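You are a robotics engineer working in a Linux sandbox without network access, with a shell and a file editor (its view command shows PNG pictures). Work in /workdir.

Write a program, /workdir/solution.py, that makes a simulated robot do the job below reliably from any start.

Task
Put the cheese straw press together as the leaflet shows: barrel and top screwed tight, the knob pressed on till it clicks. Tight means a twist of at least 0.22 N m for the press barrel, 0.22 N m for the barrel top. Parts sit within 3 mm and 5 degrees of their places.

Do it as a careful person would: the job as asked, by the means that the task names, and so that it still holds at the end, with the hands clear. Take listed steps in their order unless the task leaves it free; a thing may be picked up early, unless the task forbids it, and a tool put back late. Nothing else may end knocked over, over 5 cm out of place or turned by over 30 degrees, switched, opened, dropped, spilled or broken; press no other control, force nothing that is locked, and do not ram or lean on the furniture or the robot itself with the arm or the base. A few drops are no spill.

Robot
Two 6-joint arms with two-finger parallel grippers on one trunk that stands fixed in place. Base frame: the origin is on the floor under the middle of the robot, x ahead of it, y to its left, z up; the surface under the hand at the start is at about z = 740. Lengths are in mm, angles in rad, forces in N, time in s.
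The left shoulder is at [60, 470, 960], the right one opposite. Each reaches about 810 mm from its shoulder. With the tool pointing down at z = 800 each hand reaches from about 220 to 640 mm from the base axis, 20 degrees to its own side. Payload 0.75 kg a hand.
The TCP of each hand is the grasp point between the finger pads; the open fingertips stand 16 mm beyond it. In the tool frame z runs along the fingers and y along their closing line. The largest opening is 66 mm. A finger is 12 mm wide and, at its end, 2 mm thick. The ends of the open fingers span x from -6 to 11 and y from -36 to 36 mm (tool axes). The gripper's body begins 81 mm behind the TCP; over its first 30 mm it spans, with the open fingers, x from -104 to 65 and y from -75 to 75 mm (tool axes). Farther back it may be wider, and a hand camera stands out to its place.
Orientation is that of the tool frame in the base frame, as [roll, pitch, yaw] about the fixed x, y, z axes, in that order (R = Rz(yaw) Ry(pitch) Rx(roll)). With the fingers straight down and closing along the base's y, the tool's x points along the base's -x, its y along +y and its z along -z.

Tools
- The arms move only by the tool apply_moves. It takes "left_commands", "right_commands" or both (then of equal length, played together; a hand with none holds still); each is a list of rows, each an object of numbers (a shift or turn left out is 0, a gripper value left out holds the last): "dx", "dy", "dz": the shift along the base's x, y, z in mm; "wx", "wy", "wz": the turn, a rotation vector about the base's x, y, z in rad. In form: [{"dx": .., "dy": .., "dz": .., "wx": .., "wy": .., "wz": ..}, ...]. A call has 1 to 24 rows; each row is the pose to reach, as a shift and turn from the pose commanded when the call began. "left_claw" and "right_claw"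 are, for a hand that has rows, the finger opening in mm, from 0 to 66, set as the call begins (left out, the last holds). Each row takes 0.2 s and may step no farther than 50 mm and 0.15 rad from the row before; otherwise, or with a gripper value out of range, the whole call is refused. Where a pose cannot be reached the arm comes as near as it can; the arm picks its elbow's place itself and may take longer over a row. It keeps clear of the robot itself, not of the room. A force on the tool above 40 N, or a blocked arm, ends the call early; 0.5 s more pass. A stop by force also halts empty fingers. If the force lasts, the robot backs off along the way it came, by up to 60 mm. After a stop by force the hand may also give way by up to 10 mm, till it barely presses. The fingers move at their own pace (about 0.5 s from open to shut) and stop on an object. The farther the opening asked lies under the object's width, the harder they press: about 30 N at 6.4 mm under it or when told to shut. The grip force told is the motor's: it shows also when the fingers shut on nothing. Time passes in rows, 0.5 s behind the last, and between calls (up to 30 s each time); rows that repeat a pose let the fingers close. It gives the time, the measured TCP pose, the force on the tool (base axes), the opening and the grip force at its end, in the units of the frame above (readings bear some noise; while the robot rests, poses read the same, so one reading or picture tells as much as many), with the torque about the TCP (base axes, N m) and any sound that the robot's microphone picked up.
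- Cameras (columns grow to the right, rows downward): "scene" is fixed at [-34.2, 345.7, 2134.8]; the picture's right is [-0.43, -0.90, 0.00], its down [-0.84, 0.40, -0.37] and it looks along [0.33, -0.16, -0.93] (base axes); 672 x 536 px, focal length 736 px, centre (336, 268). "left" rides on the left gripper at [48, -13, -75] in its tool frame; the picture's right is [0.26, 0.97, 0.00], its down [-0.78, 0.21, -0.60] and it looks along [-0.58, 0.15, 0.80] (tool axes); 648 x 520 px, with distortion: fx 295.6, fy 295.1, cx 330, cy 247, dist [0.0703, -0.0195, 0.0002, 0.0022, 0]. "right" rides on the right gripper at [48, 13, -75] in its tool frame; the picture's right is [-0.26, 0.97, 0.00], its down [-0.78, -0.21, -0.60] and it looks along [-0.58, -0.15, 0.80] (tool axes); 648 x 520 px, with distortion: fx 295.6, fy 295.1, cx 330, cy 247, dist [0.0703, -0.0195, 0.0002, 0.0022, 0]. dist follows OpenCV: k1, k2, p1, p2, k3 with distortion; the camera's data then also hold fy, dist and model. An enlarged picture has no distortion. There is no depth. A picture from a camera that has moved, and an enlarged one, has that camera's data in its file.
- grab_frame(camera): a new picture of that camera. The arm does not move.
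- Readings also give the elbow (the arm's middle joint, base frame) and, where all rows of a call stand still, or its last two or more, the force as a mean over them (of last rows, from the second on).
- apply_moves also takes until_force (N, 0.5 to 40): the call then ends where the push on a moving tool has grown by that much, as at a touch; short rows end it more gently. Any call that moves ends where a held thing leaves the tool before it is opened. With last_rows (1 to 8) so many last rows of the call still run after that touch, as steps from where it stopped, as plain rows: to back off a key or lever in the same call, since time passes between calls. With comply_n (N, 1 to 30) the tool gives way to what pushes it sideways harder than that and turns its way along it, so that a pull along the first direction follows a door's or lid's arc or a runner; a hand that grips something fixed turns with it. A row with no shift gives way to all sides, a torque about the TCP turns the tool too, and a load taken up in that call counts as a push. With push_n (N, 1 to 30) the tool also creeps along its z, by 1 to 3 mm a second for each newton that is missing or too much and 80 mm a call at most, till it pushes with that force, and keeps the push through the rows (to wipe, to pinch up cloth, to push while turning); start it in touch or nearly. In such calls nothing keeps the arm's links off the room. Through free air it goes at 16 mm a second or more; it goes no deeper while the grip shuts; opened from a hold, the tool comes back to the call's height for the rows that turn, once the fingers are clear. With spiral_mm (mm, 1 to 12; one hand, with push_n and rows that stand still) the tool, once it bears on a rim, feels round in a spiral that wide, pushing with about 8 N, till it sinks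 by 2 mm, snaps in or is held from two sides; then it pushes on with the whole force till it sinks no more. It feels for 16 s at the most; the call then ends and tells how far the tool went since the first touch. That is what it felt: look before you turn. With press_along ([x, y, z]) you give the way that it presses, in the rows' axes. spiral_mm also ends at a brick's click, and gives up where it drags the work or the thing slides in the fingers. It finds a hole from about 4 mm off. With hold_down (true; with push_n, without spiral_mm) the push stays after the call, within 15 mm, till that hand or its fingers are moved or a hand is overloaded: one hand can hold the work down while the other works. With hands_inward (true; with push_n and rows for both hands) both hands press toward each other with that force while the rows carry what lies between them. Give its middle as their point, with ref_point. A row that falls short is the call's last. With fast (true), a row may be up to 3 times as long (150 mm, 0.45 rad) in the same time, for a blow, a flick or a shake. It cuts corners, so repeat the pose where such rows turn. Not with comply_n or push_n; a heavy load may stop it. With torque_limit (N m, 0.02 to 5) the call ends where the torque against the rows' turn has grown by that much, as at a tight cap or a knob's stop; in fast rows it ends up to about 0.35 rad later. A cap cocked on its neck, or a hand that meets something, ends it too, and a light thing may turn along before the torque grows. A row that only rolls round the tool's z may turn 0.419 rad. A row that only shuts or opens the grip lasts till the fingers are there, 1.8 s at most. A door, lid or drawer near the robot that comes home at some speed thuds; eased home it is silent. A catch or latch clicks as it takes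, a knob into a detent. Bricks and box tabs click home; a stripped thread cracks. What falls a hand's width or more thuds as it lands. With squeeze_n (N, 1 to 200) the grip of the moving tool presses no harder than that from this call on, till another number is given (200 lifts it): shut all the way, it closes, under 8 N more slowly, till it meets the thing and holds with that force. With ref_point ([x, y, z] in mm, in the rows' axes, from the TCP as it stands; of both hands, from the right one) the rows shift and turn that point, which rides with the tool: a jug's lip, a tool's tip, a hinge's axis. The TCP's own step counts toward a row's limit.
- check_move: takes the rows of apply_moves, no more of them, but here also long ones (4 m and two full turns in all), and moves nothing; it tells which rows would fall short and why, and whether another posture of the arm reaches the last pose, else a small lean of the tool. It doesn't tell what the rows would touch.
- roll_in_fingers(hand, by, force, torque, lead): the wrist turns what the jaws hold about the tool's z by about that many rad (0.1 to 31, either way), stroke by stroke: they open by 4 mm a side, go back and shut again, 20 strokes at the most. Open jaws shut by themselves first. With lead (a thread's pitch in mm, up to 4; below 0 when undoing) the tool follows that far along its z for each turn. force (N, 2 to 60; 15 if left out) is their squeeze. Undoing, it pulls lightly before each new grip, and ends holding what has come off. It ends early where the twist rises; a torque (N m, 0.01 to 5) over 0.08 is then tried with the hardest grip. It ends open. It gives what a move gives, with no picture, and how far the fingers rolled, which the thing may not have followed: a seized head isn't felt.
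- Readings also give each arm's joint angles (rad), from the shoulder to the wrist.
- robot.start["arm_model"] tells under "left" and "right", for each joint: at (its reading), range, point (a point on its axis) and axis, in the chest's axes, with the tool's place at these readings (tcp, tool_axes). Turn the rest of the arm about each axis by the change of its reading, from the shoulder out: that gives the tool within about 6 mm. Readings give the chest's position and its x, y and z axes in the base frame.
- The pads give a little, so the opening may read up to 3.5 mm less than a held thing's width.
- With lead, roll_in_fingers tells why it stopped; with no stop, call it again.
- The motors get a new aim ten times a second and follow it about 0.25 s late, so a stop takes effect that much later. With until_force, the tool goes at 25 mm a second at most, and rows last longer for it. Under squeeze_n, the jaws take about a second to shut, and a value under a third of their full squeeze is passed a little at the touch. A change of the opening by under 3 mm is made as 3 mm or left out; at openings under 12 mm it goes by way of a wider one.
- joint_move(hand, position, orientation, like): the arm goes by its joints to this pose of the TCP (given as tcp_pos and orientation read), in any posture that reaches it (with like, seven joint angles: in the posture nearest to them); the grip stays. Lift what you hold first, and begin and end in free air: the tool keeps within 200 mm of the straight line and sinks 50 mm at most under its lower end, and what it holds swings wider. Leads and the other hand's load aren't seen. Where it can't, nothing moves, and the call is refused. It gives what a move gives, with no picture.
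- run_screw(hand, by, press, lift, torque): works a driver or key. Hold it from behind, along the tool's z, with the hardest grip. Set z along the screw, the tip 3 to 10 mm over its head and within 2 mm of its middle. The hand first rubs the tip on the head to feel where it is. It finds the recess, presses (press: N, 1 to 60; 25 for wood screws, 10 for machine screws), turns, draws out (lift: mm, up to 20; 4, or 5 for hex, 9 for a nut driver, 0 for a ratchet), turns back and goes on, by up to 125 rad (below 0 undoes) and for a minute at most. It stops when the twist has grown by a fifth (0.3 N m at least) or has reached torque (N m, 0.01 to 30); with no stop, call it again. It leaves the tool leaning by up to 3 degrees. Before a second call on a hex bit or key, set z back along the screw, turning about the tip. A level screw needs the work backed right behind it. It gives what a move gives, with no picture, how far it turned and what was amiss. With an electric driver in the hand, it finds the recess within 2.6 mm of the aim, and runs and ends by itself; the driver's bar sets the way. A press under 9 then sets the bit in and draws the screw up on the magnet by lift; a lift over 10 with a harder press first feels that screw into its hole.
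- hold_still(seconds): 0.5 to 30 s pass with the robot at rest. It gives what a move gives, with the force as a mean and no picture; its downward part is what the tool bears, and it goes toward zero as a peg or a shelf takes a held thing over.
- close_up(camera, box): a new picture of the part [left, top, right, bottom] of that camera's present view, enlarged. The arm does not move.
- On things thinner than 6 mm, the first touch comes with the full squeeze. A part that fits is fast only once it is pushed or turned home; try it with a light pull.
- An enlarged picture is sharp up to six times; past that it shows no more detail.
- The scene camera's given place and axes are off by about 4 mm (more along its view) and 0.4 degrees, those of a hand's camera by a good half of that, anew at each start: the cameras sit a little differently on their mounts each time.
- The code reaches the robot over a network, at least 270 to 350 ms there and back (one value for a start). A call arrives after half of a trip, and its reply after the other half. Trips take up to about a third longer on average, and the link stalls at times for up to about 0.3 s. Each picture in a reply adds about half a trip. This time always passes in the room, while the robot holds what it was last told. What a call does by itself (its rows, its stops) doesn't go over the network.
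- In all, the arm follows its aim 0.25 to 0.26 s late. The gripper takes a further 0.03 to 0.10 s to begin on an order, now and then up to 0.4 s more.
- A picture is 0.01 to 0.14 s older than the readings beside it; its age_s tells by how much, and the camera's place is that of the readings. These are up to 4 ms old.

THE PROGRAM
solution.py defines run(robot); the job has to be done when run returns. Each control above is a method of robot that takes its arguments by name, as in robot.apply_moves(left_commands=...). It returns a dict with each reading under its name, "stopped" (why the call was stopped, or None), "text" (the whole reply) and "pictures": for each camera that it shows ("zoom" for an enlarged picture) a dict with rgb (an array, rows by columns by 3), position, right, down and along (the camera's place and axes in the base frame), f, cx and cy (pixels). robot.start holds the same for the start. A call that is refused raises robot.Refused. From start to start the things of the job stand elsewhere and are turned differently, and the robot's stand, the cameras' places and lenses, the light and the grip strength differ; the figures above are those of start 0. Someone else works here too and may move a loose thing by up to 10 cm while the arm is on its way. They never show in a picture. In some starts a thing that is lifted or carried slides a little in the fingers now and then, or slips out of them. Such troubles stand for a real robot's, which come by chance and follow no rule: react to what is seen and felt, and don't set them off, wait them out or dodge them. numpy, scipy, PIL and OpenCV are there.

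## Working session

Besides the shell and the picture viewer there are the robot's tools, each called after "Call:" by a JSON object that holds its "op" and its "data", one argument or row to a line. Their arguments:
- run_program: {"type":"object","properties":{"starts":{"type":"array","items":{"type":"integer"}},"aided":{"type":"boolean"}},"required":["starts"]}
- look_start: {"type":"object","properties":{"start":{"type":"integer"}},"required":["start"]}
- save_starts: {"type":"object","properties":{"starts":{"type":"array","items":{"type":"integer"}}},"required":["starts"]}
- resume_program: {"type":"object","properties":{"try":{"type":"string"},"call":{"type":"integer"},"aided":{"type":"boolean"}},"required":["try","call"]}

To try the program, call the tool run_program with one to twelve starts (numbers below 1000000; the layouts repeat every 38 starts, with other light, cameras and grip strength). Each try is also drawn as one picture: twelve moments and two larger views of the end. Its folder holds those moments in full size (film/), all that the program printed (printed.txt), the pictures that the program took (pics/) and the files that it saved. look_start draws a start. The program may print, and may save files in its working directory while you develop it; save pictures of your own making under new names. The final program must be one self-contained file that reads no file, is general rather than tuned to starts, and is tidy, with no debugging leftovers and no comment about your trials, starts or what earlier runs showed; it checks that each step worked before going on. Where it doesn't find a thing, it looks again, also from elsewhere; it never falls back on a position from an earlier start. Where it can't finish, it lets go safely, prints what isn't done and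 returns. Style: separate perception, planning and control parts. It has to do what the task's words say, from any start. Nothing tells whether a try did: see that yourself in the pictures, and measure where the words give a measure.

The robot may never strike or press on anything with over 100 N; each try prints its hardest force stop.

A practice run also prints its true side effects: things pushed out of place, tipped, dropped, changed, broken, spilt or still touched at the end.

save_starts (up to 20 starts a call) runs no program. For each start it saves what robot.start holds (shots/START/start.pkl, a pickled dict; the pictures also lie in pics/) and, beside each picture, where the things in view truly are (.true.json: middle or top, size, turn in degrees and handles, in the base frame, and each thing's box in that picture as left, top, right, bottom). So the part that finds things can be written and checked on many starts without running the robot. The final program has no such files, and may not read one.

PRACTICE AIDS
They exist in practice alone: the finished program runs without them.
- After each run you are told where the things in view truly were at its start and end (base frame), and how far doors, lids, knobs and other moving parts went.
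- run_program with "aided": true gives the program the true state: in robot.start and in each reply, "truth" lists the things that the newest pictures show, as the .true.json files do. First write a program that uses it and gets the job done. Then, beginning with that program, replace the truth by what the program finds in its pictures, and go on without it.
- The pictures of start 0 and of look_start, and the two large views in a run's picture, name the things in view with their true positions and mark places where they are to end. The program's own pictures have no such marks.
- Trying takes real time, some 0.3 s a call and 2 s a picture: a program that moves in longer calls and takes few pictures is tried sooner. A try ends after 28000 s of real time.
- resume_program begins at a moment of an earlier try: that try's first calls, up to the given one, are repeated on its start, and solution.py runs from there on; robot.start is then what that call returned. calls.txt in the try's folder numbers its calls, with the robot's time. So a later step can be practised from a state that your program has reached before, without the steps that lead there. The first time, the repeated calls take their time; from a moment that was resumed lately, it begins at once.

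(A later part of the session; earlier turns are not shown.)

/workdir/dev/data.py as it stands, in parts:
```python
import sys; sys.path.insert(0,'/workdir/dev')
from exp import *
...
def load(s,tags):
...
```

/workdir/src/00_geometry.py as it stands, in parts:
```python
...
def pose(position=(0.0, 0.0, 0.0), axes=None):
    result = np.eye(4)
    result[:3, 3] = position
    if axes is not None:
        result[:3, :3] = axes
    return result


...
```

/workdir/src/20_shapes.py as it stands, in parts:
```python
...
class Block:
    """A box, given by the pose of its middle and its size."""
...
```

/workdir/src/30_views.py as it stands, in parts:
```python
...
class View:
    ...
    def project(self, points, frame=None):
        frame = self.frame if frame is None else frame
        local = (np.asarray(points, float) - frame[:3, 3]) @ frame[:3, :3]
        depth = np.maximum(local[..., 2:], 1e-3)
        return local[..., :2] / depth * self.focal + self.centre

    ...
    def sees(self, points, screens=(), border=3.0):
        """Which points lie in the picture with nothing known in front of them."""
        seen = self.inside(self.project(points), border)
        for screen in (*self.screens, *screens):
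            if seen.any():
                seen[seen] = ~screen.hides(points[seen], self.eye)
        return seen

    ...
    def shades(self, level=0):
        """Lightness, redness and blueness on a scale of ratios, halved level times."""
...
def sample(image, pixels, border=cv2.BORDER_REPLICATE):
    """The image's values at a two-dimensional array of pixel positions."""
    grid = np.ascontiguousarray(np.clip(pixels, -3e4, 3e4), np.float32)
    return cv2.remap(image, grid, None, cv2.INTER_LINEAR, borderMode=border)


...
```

View /workdir/pics/a.png

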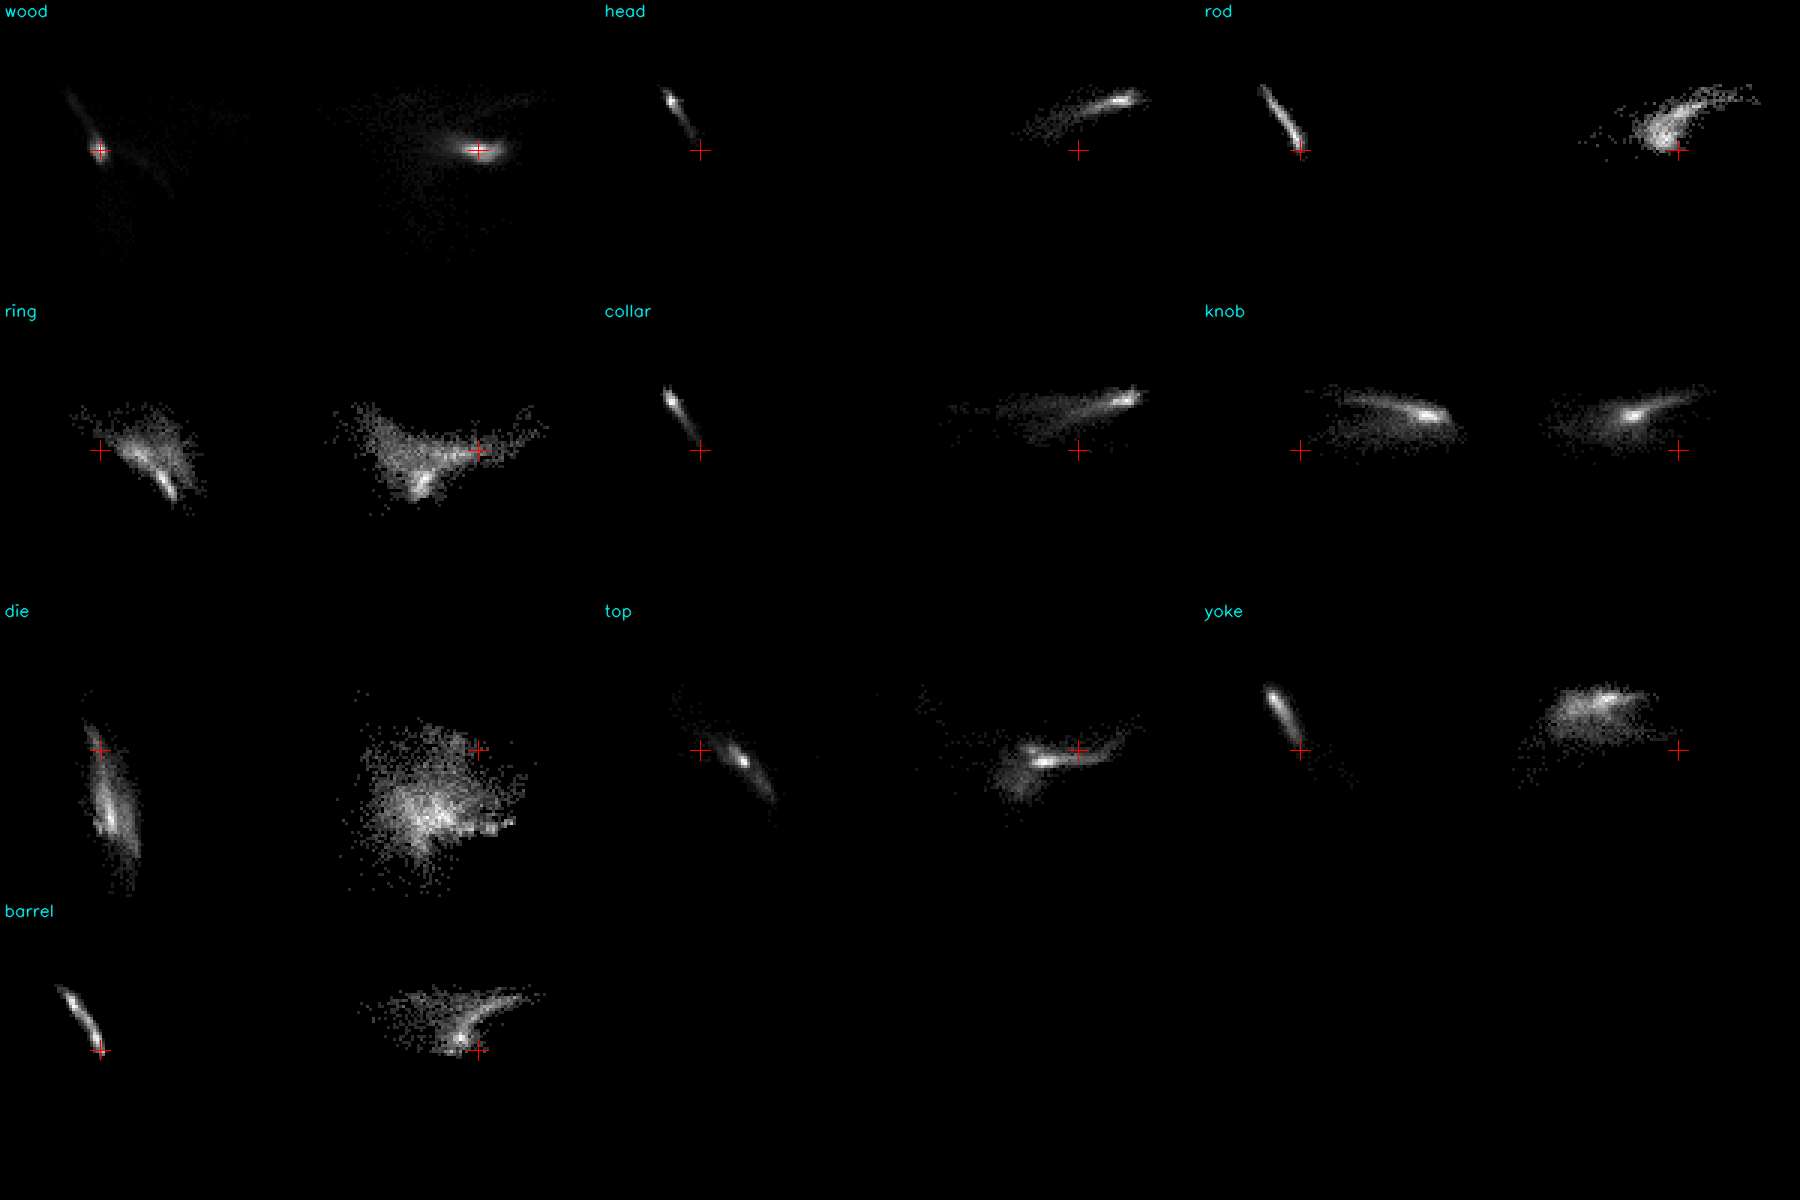

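```bash
cd /workdir; cat > /tmp/a.py <<'E'
import sys; sys.path.insert(0,'/workdir/dev')
from data import *
ims=[]
for s in (0,5,15,17):
    V=load(s,('over','tile','scene')); leaf=Block(V[0].page@pose([0,152,-100]),[440,325,210])
    Y,X=np.meshgrid(np.arange(1000,-560,-4.),np.arange(900,150,-4.)); G=np.stack([X,Y,747+0*X],-1)
    S=np.zeros(X.shape+(3,)); N=np.zeros(X.shape); t=time.time()
    for v in V:
        ok=v.sees(G.reshape(-1,3),[leaf,PLATFORM]).reshape(X.shape)
        w=sample(v.shades(1),v.project(G)/2); core=ok&(X>280)&(X<700)&(Y>-300)&(Y<640)
        if core.sum()<100: continue
        S+=(w-np.median(w[core],0))*ok[...,None]; N+=ok
    S/=np.maximum(N,1)[...,None]; print(time.time()-t)
    for k,g in enumerate((300,1200,1200)): ims.append(np.repeat(np.clip(128+g*S[...,k:k+1],0,255)*(N>0)[...,None],3,2).astype(np.uint8))
    ims.append(np.repeat((N*30).clip(0,255)[...,None],3,2).astype(np.uint8))
mksheet(ims,4,'/workdir/pics/a.png',scale=1.2)
E
python /tmp/a.py
```

```text
0.6690723896026611
0.5831472873687744
0.6330602169036865
0.5671341419219971
```

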